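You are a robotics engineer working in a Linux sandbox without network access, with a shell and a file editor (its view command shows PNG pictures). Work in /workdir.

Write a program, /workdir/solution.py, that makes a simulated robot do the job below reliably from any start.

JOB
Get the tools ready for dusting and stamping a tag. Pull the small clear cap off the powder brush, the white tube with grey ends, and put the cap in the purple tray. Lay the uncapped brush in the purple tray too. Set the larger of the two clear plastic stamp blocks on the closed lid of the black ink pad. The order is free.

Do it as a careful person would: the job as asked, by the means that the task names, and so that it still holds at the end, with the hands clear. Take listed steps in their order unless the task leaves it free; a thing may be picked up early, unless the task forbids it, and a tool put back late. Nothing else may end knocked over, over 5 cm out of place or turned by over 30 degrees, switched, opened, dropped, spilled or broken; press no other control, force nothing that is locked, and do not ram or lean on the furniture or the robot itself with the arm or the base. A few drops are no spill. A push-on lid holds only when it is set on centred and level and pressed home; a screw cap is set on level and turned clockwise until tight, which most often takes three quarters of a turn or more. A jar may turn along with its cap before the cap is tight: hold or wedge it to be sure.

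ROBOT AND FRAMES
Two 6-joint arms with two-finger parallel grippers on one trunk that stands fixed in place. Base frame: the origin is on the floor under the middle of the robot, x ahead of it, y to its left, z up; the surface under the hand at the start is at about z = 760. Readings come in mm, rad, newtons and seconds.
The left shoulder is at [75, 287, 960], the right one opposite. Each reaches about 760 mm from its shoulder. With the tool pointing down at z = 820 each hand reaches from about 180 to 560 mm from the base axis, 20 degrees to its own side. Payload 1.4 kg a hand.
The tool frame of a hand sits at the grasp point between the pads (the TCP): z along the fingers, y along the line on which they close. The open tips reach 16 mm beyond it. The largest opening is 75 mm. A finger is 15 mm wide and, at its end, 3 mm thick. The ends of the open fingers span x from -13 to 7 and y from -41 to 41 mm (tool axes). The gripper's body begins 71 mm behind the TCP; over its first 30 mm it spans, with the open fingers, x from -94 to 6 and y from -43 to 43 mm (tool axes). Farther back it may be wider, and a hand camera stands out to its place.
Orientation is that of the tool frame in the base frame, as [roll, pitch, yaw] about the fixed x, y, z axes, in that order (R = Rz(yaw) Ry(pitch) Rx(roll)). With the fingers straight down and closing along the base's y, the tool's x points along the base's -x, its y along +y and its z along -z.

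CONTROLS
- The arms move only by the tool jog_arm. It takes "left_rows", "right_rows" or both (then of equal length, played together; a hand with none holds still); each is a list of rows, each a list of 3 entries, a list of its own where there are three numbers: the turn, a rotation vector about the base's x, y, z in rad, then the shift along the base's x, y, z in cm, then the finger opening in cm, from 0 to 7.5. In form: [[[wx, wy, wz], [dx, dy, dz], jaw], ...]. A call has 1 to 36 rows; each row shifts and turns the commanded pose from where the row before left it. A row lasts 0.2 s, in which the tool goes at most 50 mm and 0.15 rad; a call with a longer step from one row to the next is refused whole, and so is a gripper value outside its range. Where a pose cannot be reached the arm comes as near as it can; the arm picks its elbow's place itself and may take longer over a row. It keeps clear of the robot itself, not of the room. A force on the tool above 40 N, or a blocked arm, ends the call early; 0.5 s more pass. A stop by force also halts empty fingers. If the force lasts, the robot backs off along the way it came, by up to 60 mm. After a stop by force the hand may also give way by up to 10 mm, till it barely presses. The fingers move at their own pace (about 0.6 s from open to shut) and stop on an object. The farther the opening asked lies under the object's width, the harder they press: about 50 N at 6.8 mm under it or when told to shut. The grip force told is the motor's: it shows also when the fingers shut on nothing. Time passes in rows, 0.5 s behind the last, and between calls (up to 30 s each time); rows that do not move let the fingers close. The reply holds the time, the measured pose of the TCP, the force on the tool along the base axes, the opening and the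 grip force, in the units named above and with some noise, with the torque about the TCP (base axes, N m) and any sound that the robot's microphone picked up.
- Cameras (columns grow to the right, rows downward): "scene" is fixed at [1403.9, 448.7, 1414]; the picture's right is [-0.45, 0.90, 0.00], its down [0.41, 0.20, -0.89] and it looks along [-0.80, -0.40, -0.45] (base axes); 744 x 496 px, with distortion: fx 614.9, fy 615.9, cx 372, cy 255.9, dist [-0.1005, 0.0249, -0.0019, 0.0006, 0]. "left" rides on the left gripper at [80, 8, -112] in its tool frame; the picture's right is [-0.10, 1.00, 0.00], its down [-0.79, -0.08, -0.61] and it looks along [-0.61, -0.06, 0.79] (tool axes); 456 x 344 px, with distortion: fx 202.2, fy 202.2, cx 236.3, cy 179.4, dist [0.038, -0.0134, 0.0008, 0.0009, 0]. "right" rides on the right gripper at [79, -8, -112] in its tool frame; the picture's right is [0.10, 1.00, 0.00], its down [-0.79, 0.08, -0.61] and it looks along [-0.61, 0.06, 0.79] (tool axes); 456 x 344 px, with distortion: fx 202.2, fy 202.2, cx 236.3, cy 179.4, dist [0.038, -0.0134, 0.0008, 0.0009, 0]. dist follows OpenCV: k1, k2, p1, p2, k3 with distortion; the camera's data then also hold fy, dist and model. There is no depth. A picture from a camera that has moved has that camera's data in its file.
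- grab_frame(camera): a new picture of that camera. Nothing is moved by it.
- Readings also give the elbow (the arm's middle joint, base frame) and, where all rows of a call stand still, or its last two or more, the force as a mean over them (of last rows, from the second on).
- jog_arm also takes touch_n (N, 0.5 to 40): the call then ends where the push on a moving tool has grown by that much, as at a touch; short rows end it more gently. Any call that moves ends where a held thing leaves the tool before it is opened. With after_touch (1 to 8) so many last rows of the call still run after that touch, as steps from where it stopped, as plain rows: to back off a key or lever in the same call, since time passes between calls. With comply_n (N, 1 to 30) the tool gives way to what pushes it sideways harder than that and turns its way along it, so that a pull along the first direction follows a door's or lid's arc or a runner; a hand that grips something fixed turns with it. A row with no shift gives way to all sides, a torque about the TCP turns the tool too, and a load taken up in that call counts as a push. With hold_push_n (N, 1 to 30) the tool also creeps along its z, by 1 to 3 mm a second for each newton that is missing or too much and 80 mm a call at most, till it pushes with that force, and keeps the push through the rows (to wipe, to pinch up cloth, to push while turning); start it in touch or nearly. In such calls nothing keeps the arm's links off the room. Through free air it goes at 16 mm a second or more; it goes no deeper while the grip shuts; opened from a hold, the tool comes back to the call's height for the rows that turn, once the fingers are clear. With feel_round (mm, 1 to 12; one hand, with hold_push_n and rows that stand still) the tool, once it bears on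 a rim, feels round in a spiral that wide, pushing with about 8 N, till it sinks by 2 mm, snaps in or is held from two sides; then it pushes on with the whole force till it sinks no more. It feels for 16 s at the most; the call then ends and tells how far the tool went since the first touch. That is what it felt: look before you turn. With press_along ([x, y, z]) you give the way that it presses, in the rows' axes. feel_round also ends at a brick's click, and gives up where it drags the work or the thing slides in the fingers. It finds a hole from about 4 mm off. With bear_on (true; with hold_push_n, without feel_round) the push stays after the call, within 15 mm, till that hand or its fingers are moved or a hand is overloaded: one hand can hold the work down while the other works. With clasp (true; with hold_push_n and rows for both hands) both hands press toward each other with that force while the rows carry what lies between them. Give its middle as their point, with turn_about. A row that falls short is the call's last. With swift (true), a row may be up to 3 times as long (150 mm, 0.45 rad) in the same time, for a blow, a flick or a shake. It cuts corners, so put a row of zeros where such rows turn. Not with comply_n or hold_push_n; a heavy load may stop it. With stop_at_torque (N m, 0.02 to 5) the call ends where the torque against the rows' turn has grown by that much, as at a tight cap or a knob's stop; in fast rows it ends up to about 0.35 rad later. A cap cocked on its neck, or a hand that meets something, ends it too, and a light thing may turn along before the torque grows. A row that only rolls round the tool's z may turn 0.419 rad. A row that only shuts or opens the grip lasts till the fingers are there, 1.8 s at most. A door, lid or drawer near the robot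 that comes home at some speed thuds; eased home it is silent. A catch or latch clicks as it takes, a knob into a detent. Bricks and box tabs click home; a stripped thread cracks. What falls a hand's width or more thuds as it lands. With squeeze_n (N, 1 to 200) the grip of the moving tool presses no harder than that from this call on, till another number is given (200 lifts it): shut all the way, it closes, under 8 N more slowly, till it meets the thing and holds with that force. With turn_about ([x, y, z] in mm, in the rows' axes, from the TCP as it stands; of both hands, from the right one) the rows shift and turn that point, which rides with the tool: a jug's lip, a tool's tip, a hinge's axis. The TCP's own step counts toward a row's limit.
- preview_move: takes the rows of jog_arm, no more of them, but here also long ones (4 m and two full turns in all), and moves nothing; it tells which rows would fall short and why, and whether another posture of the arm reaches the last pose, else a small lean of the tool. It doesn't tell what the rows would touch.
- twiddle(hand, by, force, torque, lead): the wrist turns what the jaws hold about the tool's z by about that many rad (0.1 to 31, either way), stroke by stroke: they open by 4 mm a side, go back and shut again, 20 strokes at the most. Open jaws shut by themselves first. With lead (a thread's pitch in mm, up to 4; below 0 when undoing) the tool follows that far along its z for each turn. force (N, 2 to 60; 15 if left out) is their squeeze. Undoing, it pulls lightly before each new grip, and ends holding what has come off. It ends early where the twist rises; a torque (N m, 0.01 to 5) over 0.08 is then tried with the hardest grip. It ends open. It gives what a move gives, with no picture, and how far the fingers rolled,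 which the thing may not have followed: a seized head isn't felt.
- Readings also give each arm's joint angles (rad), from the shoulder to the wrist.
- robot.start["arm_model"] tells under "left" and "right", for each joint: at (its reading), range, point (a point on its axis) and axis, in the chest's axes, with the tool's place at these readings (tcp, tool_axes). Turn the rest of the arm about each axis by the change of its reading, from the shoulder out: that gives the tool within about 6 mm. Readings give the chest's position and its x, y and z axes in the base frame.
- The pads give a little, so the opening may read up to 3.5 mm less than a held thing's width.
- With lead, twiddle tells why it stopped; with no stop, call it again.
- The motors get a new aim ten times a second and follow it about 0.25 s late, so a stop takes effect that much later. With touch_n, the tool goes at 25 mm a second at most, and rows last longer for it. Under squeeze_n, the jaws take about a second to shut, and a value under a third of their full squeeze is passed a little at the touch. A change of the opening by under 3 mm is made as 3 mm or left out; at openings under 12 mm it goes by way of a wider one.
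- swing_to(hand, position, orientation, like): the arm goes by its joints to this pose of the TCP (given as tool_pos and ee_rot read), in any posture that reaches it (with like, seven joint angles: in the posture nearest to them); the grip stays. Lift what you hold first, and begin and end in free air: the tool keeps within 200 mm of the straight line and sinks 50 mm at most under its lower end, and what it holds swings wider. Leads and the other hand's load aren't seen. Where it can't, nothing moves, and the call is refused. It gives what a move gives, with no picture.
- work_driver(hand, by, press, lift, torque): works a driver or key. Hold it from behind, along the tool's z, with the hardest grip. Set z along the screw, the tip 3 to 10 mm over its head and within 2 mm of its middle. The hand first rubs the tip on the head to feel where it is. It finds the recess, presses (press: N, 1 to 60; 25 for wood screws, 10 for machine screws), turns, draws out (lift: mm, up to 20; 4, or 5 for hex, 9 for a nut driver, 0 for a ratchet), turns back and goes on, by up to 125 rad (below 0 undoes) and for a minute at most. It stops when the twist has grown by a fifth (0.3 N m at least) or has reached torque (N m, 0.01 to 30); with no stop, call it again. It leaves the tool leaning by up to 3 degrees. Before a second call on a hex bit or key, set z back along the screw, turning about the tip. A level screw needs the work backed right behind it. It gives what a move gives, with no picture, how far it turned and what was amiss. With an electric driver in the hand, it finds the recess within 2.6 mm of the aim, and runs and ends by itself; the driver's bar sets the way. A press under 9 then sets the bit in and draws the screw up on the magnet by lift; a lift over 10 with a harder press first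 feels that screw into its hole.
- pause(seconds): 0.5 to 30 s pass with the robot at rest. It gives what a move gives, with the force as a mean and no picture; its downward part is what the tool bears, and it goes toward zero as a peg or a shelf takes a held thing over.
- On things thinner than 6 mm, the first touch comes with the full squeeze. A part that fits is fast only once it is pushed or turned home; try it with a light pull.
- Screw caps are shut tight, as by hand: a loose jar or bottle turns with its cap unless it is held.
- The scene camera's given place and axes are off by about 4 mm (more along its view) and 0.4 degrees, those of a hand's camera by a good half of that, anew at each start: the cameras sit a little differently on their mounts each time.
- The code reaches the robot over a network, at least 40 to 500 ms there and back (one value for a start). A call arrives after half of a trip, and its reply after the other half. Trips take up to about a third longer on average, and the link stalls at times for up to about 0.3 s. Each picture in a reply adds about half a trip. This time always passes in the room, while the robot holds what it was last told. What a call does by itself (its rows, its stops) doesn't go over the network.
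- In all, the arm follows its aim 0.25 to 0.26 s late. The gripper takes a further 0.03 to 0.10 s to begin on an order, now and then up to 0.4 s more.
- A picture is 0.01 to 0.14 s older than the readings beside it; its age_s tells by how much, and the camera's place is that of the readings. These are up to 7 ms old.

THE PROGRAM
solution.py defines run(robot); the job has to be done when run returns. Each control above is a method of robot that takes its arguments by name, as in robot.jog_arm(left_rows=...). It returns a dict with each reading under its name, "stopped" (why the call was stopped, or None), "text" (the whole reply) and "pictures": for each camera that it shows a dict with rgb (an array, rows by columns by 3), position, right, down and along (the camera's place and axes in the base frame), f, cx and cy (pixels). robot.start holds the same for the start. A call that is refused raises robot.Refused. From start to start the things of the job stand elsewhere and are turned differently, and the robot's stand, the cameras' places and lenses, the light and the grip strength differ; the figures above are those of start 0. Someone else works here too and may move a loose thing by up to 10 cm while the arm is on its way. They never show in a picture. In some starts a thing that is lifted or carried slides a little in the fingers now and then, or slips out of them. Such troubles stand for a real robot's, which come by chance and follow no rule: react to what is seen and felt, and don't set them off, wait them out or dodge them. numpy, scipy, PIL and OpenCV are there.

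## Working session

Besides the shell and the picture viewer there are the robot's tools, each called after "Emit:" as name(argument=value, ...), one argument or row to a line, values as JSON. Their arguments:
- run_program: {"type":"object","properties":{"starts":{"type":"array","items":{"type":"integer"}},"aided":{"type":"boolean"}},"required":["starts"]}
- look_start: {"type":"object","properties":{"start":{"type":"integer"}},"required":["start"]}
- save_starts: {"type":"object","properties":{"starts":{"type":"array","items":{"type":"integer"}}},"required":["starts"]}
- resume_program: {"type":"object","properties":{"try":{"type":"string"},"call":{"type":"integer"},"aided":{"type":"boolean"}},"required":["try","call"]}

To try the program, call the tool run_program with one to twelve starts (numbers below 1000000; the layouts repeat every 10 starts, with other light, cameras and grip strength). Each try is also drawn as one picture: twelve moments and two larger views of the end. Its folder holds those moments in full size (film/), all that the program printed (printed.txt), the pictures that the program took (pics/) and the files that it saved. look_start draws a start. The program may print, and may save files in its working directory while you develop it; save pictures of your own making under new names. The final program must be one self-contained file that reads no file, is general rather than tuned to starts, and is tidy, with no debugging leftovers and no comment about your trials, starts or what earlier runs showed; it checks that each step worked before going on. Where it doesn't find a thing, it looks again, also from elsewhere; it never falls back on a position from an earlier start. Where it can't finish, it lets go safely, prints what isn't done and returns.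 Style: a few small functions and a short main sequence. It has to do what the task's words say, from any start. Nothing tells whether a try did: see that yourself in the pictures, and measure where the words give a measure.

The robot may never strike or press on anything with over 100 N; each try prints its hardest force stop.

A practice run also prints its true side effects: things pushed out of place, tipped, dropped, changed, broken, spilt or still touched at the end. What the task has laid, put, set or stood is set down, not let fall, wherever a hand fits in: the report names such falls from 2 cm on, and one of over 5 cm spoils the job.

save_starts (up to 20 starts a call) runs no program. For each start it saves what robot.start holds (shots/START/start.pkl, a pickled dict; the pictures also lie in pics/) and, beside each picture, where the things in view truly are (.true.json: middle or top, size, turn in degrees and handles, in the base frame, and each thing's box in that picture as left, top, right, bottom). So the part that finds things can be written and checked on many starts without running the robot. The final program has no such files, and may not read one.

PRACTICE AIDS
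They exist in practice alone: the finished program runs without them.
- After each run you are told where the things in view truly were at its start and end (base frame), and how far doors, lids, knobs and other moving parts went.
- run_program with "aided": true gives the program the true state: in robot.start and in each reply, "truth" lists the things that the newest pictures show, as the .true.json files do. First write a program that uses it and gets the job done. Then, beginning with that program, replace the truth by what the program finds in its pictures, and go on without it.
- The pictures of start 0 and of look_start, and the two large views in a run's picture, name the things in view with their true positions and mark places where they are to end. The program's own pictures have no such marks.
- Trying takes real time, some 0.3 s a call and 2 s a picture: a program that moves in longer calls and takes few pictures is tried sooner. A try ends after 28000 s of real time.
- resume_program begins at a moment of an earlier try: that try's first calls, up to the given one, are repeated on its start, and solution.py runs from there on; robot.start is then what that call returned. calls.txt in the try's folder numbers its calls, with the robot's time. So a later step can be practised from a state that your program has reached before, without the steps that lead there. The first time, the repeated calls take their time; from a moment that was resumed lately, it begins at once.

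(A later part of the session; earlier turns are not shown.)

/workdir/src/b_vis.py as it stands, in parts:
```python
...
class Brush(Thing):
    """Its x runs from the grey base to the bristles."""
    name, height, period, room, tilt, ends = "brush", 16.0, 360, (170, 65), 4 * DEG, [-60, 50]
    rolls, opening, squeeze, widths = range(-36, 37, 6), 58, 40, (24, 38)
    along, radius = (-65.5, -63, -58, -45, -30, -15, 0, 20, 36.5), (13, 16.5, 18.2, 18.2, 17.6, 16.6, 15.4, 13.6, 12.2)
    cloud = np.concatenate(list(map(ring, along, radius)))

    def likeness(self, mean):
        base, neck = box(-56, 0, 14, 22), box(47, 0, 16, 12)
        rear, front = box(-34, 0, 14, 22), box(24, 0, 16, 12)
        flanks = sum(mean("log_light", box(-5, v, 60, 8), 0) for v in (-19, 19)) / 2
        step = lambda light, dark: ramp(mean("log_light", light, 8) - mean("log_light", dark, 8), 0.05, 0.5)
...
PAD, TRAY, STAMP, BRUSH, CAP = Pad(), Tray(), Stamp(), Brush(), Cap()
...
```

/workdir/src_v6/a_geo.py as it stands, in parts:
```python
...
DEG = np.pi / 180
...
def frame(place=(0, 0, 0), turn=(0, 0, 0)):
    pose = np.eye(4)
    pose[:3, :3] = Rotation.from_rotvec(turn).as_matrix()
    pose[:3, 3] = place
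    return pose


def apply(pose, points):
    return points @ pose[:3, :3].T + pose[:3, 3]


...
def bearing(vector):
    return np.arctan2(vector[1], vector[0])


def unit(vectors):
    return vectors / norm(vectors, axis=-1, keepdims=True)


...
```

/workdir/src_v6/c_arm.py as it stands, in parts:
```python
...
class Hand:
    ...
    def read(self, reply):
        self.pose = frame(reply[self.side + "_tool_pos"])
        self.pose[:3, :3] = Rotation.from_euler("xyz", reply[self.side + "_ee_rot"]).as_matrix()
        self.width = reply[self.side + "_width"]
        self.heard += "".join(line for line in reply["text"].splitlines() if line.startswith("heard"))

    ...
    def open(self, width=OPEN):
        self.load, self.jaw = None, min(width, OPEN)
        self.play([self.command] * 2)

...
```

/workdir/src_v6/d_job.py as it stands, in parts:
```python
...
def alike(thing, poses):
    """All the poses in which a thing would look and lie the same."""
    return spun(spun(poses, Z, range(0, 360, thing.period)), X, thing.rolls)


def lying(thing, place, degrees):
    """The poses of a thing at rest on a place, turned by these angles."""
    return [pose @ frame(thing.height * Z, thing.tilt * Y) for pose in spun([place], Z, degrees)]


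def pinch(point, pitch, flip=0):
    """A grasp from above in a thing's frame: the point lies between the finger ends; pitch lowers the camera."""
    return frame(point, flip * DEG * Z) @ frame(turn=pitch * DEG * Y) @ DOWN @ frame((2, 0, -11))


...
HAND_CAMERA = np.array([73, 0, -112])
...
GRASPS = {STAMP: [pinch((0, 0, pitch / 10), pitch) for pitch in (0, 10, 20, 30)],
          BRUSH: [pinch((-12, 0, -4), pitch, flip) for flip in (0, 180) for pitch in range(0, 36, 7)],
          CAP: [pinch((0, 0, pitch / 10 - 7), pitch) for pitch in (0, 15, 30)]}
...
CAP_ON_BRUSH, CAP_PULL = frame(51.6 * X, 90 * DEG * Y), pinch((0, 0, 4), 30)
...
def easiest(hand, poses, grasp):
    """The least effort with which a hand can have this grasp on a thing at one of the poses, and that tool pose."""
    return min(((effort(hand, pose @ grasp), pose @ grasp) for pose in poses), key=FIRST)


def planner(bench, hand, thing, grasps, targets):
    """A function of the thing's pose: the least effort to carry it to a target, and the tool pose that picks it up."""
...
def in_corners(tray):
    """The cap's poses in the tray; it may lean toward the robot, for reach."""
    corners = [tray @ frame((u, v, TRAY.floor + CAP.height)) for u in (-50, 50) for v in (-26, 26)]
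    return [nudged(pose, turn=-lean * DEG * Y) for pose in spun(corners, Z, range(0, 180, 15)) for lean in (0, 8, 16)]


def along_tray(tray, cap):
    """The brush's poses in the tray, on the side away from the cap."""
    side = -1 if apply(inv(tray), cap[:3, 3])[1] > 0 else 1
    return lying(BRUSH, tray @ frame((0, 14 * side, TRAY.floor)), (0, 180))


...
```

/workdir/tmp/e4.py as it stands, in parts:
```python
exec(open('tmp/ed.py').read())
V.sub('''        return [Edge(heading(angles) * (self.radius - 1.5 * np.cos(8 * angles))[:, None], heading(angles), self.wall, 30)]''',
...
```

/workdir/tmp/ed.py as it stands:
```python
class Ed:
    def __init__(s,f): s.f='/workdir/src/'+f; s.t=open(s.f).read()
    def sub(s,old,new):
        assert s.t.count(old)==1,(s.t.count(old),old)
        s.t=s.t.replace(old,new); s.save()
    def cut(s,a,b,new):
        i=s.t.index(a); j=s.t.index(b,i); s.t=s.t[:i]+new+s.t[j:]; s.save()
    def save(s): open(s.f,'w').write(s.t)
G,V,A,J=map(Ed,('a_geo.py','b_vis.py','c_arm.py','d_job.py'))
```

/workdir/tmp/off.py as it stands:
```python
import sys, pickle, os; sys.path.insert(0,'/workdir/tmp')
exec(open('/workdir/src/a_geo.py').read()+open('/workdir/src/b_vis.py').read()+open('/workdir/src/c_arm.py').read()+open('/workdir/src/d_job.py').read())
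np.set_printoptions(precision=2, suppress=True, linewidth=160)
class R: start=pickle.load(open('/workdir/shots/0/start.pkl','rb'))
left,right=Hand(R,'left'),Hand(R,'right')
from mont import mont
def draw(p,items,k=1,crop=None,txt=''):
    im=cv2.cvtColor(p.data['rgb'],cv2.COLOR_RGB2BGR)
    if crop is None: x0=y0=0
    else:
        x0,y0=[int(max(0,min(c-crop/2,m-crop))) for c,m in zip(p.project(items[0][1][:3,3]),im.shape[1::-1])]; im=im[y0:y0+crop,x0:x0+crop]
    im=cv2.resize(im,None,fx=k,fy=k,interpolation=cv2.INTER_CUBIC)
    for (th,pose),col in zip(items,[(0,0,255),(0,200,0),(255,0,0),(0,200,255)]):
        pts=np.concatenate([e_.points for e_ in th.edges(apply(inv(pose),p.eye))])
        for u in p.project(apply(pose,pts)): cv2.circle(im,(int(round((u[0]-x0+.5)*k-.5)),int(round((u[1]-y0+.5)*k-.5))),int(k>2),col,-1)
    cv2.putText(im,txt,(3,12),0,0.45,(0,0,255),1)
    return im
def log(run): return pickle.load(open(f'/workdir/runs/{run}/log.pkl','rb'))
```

View /workdir/tmp/m0.png

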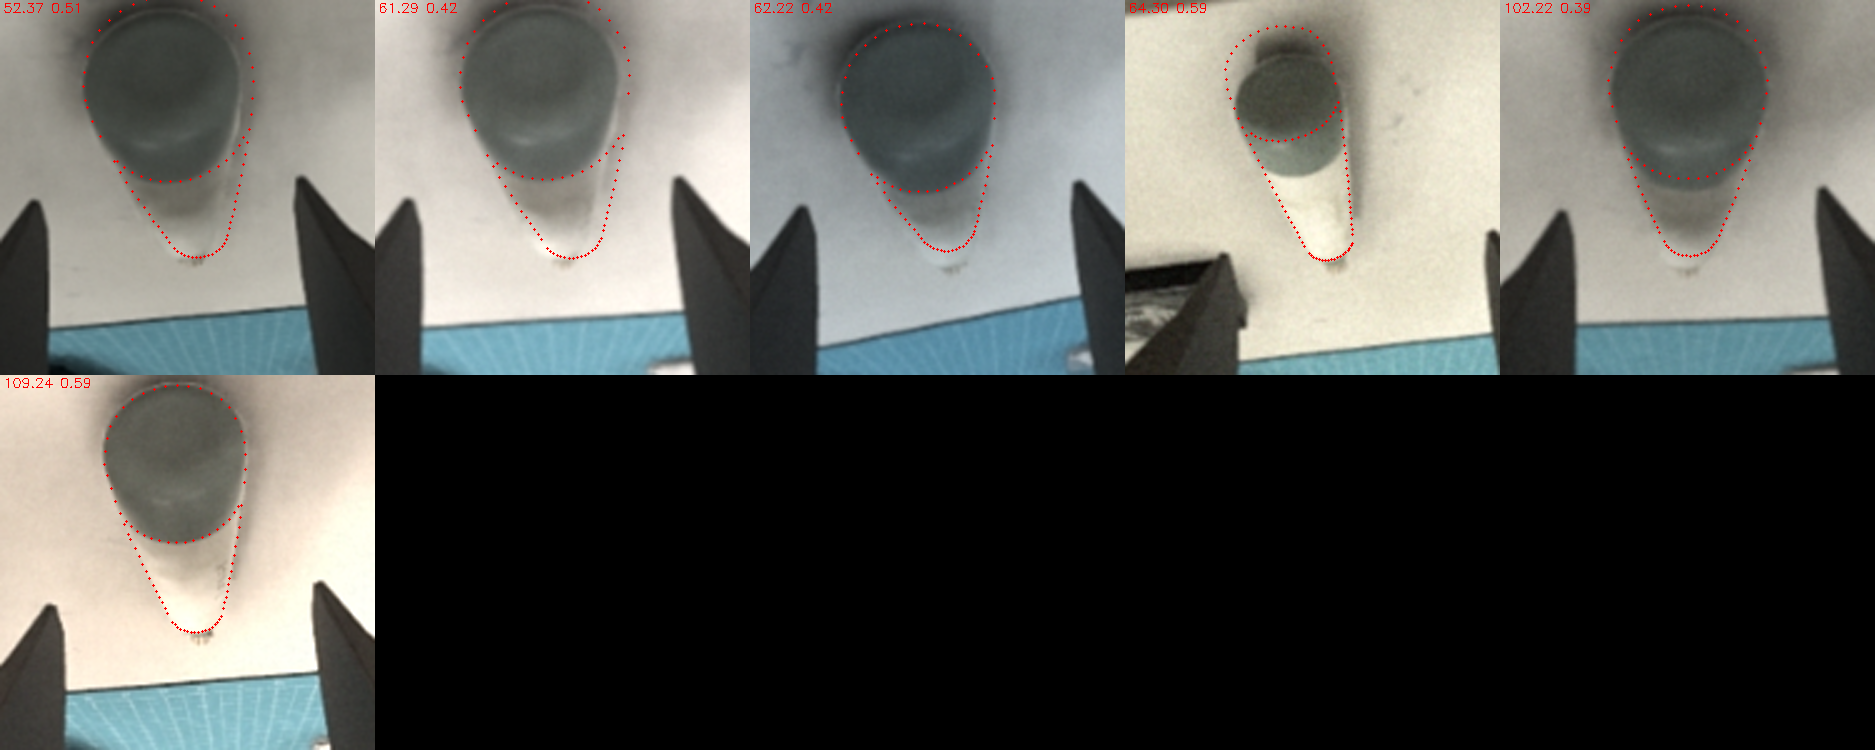

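```bash
cd /workdir && cat > tmp/flip.py <<'E'
exec(open('/workdir/tmp/off.py').read())
trays=[(607,162,84),(682,103,21),(636,232,42),(532,168,-21),(662,228,59),(540,130,162),(589,244,-159),(655,92,-116),(517,173,125),(626,128,-145),(700,90,-20),(700,90,60),(690,60,-30)]
left.pose=left.home
for x,y,a in trays:
    t=frame((x,y,774),a*DEG*Z); print(x,y,a)
    cap=min((easiest(left,alike(CAP,[c]),CAP_PULL)[0],i,c) for i,c in enumerate(in_corners(t)))[2]
    tg=alike(BRUSH,along_tray(t,cap))
    for px,flip in (-12,180),(-12,0),(0,0),(8,0):
        print('   ',px,flip,np.array([min(easiest(left,tg,pinch((px,0,-4),p,flip))[0],99) for p in range(0,43,7)]))
E
OMP_NUM_THREADS=1 python tmp/flip.py
```

```text
607 162 84
    -12 180 [0.56 0.66 0.67 0.63 0.68 0.81 0.92]
    -12 0 [0.62 0.71 0.63 0.6  0.65 0.76 0.92]
    0 0 [0.65 0.69 0.6  0.6  0.66 0.8  0.93]
    8 0 [0.68 0.65 0.58 0.6  0.67 0.84 0.96]
682 103 21
    -12 180 [99.   99.   99.   99.    2.03  1.41  0.99]
    -12 0 [99.   99.   99.   99.    1.97  1.37  0.98]
    0 0 [99.   99.   99.    2.58  1.63  1.14  0.8 ]
    8 0 [99.   99.   99.    2.17  1.43  0.97  0.68]
636 232 42
    -12 180 [1.6  1.04 0.69 0.44 0.27 0.19 0.21]
    -12 0 [1.53 0.96 0.55 0.33 0.24 0.26 0.28]
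    0 0 [1.27 0.74 0.44 0.28 0.2  0.22 0.28]
    8 0 [1.11 0.69 0.44 0.28 0.2  0.22 0.28]
532 168 -21
    -12 180 [99.    1.14  0.03  0.05  0.09  0.15  0.2 ]
    -12 0 [99.    0.41  0.06  0.1   0.15  0.21  0.28]
    0 0 [1.71 0.11 0.06 0.1  0.15 0.21 0.28]
    8 0 [1.12 0.03 0.06 0.1  0.15 0.21 0.28]
662 228 59
    -12 180 [1.83 1.42 1.14 1.05 0.88 0.81 0.84]
    -12 0 [1.72 1.42 1.11 1.04 0.85 0.85 0.84]
    0 0 [1.58 1.3  1.06 0.9  0.81 0.85 0.77]
    8 0 [1.48 1.19 1.06 0.84 0.8  0.82 0.74]
540 130 162
    -12 180 [99.   99.    0.4   0.05  0.09  0.15  0.2 ]
    -12 0 [99.    1.5   0.07  0.1   0.15  0.21  0.28]
    0 0 [99.    0.72  0.06  0.1   0.15  0.21  0.28]
    8 0 [99.    0.37  0.06  0.1   0.15  0.21  0.28]
589 244 -159
    -12 180 [99.    1.39  0.5   0.13  0.09  0.15  0.2 ]
    -12 0 [2.72 1.03 0.31 0.13 0.15 0.21 0.28]
    0 0 [1.99 0.73 0.23 0.1  0.15 0.21 0.28]
    8 0 [1.6  0.52 0.12 0.1  0.15 0.21 0.28]
655 92 -116
    -12 180 [1.46 1.52 1.45 1.45 1.5  1.61 1.88]
    -12 0 [1.46 1.47 1.46 1.47 1.51 1.59 1.77]
    0 0 [1.47 1.48 1.45 1.47 1.51 1.6  1.81]
    8 0 [1.48 1.46 1.45 1.47 1.51 1.61 1.85]
517 173 125
    -12 180 [0.2  0.06 0.03 0.06 0.1  0.15 0.21]
    -12 0 [0.11 0.04 0.07 0.11 0.16 0.22 0.28]
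    0 0 [0.07 0.04 0.07 0.11 0.16 0.22 0.28]
    8 0 [0.07 0.04 0.07 0.11 0.16 0.22 0.28]
626 128 -145
    -12 180 [2.59 1.51 1.08 0.77 0.58 0.52 0.37]
    -12 0 [2.46 1.48 1.06 0.76 0.54 0.44 0.44]
    0 0 [1.94 1.29 0.9  0.67 0.53 0.38 0.37]
    8 0 [1.69 1.14 0.78 0.56 0.48 0.38 0.33]
700 90 -20
    -12 180 [99 99 99 99 99 99 99]
    -12 0 [99 99 99 99 99 99 99]
    0 0 [99.  99.  99.  99.  99.  99.   1.4]
    8 0 [99.   99.   99.   99.   99.   99.    0.93]
700 90 60
    -12 180 [99 99 99 99 99 99 99]
    -12 0 [99.   99.   99.   99.    3.24  3.31 99.  ]
    0 0 [99.   99.   99.    3.24  3.12  3.24 99.  ]
    8 0 [99.   99.   99.    3.14  3.06  3.21 99.  ]
690 60 -30
    -12 180 [99.   99.   99.   99.   99.   99.    2.52]
    -12 0 [99.   99.   99.   99.   99.   99.    2.24]
    0 0 [99.  99.  99.  99.  99.  99.   1.4]
    8 0 [99.   99.   99.   99.   99.    2.72  0.97]
```

```bash
cd /workdir && cat > tmp/flip2.py <<'E'
exec(open('/workdir/tmp/off.py').read())
left.pose=left.home
base=[pinch((-12,0,-4),p,f) for f in (0,180) for p in (0,7,14)]
sets={'old':GRASPS[BRUSH],'x0':base+[pinch((0,0,-4),p) for p in (21,28,35)],'x8':base+[pinch((x,0,-4),p) for x,p in ((-6,21),(0,28),(8,35))],
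 'x16':base+[pinch((x,0,-4),p) for x,p in ((-6,21),(0,28),(8,35),(16,35),(16,21))],'p42':base+[pinch((x,0,-4),p) for x,p in ((-6,21),(0,28),(8,35),(8,42))]}
for x,y in (682,103),(700,110),(705,80),(720,100):
    print(x,y)
    for n,G in sets.items():
        row=[]
        for a in range(-90,90,15):
            t=frame((x,y,774),a*DEG*Z)
            cc,_,cap=min((easiest(left,alike(CAP,[c]),CAP_PULL)[0],i,c) for i,c in enumerate(in_corners(t)[::3]))
            tg=alike(BRUSH,along_tray(t,cap))
            row.append(min(9,min(easiest(left,tg,g)[0] for g in G)))
        print('   %4s'%n,np.array(row).round(1))
E
OMP_NUM_THREADS=1 python tmp/flip2.py
```

```text
682 103
    old [1.7 1.5 1.4 1.6 2.3 9.  2.  1.4 1.4 1.5 1.9 2.2]
     x0 [1.7 1.3 1.2 1.2 1.5 1.8 1.3 1.1 1.2 1.5 1.8 2.2]
     x8 [1.6 1.2 1.  1.  1.1 1.2 1.  0.9 1.1 1.4 1.8 2.2]
    x16 [1.6 1.2 0.9 0.8 0.7 0.8 0.7 0.8 1.  1.3 1.8 2.2]
    p42 [1.6 1.2 0.8 0.5 0.4 0.3 0.4 0.6 0.9 1.3 1.8 2.2]
700 110
    old [2.4 1.8 1.8 2.2 9.  9.  3.2 2.1 1.8 1.9 2.7 9. ]
     x0 [2.3 1.7 1.6 1.7 2.5 9.  2.3 1.6 1.6 1.7 2.5 9. ]
     x8 [2.2 1.6 1.4 1.4 1.9 9.  1.8 1.4 1.4 1.6 2.5 9. ]
    x16 [2.2 1.6 1.3 1.2 1.4 1.7 1.3 1.2 1.3 1.6 2.5 9. ]
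    p42 [2.2 1.5 1.1 0.8 0.7 0.7 0.7 0.9 1.2 1.6 2.5 9. ]
705 80
    old [3.2 2.5 2.5 3.3 9.  9.  9.  2.8 2.4 2.7 9.  9. ]
     x0 [3.  2.1 2.  2.5 9.  9.  3.1 2.1 2.  2.4 9.  9. ]
     x8 [2.9 1.9 1.8 2.1 3.4 9.  2.5 1.9 1.8 2.3 9.  9. ]
    x16 [2.8 1.8 1.6 1.7 2.5 9.  2.  1.6 1.7 2.1 9.  9. ]
    p42 [2.9 1.7 1.4 1.2 1.3 1.3 1.3 1.3 1.6 2.1 9.  9. ]
720 100
    old [9.  3.1 3.  9.  9.  9.  9.  9.  3.  3.2 9.  9. ]
     x0 [9.  2.7 2.4 2.9 9.  9.  9.  2.7 2.4 2.8 9.  9. ]
     x8 [9.  2.4 2.1 2.4 9.  9.  3.3 2.3 2.1 2.6 9.  9. ]
    x16 [9.  2.2 1.9 2.1 3.  9.  2.7 1.9 1.9 2.4 9.  9. ]
    p42 [9.  2.1 1.7 1.6 1.8 2.  1.7 1.5 1.7 2.4 9.  9. ]
```

```bash
cd /workdir && diff -r src src_v6; grep -n "GRASPS = " -A3 src/d_job.py
```

```text
diff -r src/b_vis.py src_v6/b_vis.py
108c108
<     """Its likeness finds it in a view from above, and its edges are then fitted to the picture.
---
>     """Its likeness finds it in a view from above, its edges are then fitted, and its colours must agree.
116,118c116,117
<     def credit(self, picture, pose):
<         """From 0 to 1, how far a fit is believed: less if it is sunk into the table."""
<         return ramp(pose[2, 3] - TABLE - self.height, -60, -10)
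---
>     def colours(self, picture, pose):
>         return 1
204c203
<     def credit(self, picture, pose):
---
>     def colours(self, picture, pose):
212c211
<         return super().credit(picture, pose) * (0.5 + 0.5 * ramp(white, 0.1, 0.4) * ramp(grey, 0.1, 0.3))
---
>         return 0.5 + 0.5 * ramp(white, 0.1, 0.4) * ramp(grey, 0.1, 0.3)
244,246d242
<     def credit(self, picture, pose):
<         return 1
< 
310c306
<     """Slide the thing's edges over the picture by up to spread mm, and fit it from the guess and the best places."""
---
>     """Slide the thing's edges over the picture by up to spread mm, and fit it from the best places."""
324,325c320,321
<     poses = [guess] + [pose for _, pose in sorted(starts, key=FIRST, reverse=True)[:5]]
<     return max((fit(picture, thing, pose, slack) for pose in poses), key=lambda seen: seen.support)
---
>     starts.sort(key=FIRST, reverse=True)
>     return max((fit(picture, thing, pose, slack) for _, pose in starts[:5]), key=lambda seen: seen.support)
349c345
<     merit, pose = max(((merit * thing.credit(picture, pose), pose) for merit, pose in found), key=FIRST)
---
>     merit, pose = max(((merit * thing.colours(picture, pose), pose) for merit, pose in found), key=FIRST)
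39:GRASPS = {STAMP: [pinch((0, 0, pitch / 10), pitch) for pitch in (0, 10, 20, 30)],
40-          BRUSH: [pinch((-12, 0, -4), pitch, flip) for flip in (0, 180) for pitch in range(0, 36, 7)],
41-          CAP: [pinch((0, 0, pitch / 10 - 7), pitch) for pitch in (0, 15, 30)]}
42-LOOKOUTS = [pinch((0, 0, 150), 5), pinch((70, 0, 130), 30), pinch((160, 0, 140), 45)]
```

```bash
cd /workdir && python - <<'E'
exec(open('tmp/ed.py').read())
J.sub('''          BRUSH: [pinch((-12, 0, -4), pitch, flip) for flip in (0, 180) for pitch in range(0, 36, 7)],
''','''          BRUSH: [pinch((max(pitch - 27, -12), 0, -4), pitch, flip)
                  for flip, steepest in ((0, 35), (180, 14)) for pitch in range(0, steepest + 1, 7)],
''')
V.sub("range(-36, 37, 6), 58, 40, (24, 38)","range(-36, 37, 6), 58, 40, (23, 38)")
E
cat > tmp/flip3.py <<'E'
exec(open('/workdir/tmp/off.py').read())
class B:
    def clash(s,*a): return 0
trays=[(607,162,84),(682,103,21),(636,232,42),(532,168,-21),(662,228,59),(540,130,162),(589,244,-159),(655,92,-116),(517,173,125),(626,128,-145)]
old=[pinch((-12,0,-4),p,f) for f in (0,180) for p in range(0,36,7)]
left.pose=left.home; right.pose=right.home
for x,y,a in trays:
    t=frame((x,y,774),a*DEG*Z)
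    cap=min((easiest(left,alike(CAP,[c]),CAP_PULL)[0],i,c) for i,c in enumerate(in_corners(t)[::3]))[2]
    for spot in (440,-30),(390,20):
        out=[]
        for G in old,GRASPS[BRUSH]:
            plan=planner(B(),left,BRUSH,G,along_tray(t,cap))
            res=[(easiest(right,alike(BRUSH,[p]),GRASPS[BRUSH][0])[0],*plan(p),p) for p in lying(BRUSH,frame((*spot,760)),range(0,360,15))]
            r,l,tool,p=min(res,key=lambda v:v[0]+v[1])
            eye=unit(apply(inv(p)@tool,HAND_CAMERA))
            out.append('right %.2f left %.2f yaw %4.0f view %3.0f at %3.0f'%(r,l,np.degrees(bearing(p[:3,0])),np.degrees(np.arccos(-eye[0])),apply(inv(p)@tool,np.array([-2,0,11]))[0]))
        print((x,y,a),spot,' | '.join(out))
E
time OMP_NUM_THREADS=1 python tmp/flip3.py
```

```text
(607, 162, 84) (440, -30) right 0.02 left 0.70 yaw  120 view 133 at -12 | right 0.02 left 0.70 yaw  120 view 133 at -12
(607, 162, 84) (390, 20) right 0.01 left 0.64 yaw  150 view 118 at -12 | right 0.01 left 0.64 yaw  150 view 118 at -12
(682, 103, 21) (440, -30) right 0.05 left 1.57 yaw  -60 view  20 at -12 | right 0.02 left 1.19 yaw  120 view 159 at   8
(682, 103, 21) (390, 20) right 0.01 left 1.58 yaw  150 view 156 at -12 | right 0.01 left 1.18 yaw  150 view 159 at   8
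(636, 232, 42) (440, -30) right 0.05 left 0.35 yaw  -60 view  20 at -12 | right 0.02 left 0.37 yaw  120 view 151 at   1
(636, 232, 42) (390, 20) right 0.04 left 0.35 yaw  -60 view  20 at -12 | right 0.01 left 0.36 yaw  150 view 151 at   1
(532, 168, -21) (440, -30) right 0.02 left 0.13 yaw  120 view 133 at -12 | right 0.02 left 0.13 yaw  120 view 133 at -12
(532, 168, -21) (390, 20) right 0.04 left 0.07 yaw  -60 view  40 at -12 | right 0.04 left 0.07 yaw  -60 view  40 at -12
(662, 228, 59) (440, -30) right 0.05 left 0.96 yaw  -60 view  20 at -12 | right 0.02 left 0.97 yaw  120 view 151 at   1
(662, 228, 59) (390, 20) right 0.04 left 0.96 yaw  -60 view  20 at -12 | right 0.01 left 0.96 yaw  150 view 151 at   1
(540, 130, 162) (440, -30) right 0.05 left 0.12 yaw  -60 view  34 at -12 | right 0.02 left 0.14 yaw  120 view 133 at -12
(540, 130, 162) (390, 20) right 0.01 left 0.13 yaw  150 view 133 at -12 | right 0.01 left 0.13 yaw  150 view 133 at -12
(589, 244, -159) (440, -30) right 0.05 left 0.19 yaw  -60 view  34 at -12 | right 0.02 left 0.21 yaw  120 view 142 at  -6
(589, 244, -159) (390, 20) right 0.04 left 0.19 yaw  -60 view  34 at -12 | right 0.01 left 0.20 yaw  150 view 142 at  -6
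(655, 92, -116) (440, -30) right 0.02 left 1.53 yaw  120 view 133 at -12 | right 0.02 left 1.53 yaw  120 view 133 at -12
(655, 92, -116) (390, 20) right 0.01 left 1.47 yaw  150 view 118 at -12 | right 0.01 left 1.47 yaw  150 view 118 at -12
(517, 173, 125) (440, -30) right 0.02 left 0.14 yaw  120 view 133 at -12 | right 0.02 left 0.14 yaw  120 view 133 at -12
(517, 173, 125) (390, 20) right 0.01 left 0.07 yaw  150 view 125 at -12 | right 0.01 left 0.07 yaw  150 view 125 at -12
(626, 128, -145) (440, -30) right 0.02 left 0.66 yaw  120 view 156 at -12 | right 0.02 left 0.60 yaw  120 view 159 at   8
(626, 128, -145) (390, 20) right 0.01 left 0.65 yaw  150 view 156 at -12 | right 0.01 left 0.60 yaw  150 view 159 at   8
real	0m38.995s
user	0m38.722s
sys	0m0.094s
```

```bash
cd /workdir && ./build.sh && rm -rf src_v7 && cp -r src src_v7 && awk 'length>120' src/a_geo.py src/b_vis.py src/c_arm.py src/d_job.py | wc -l
```

```text
0
```

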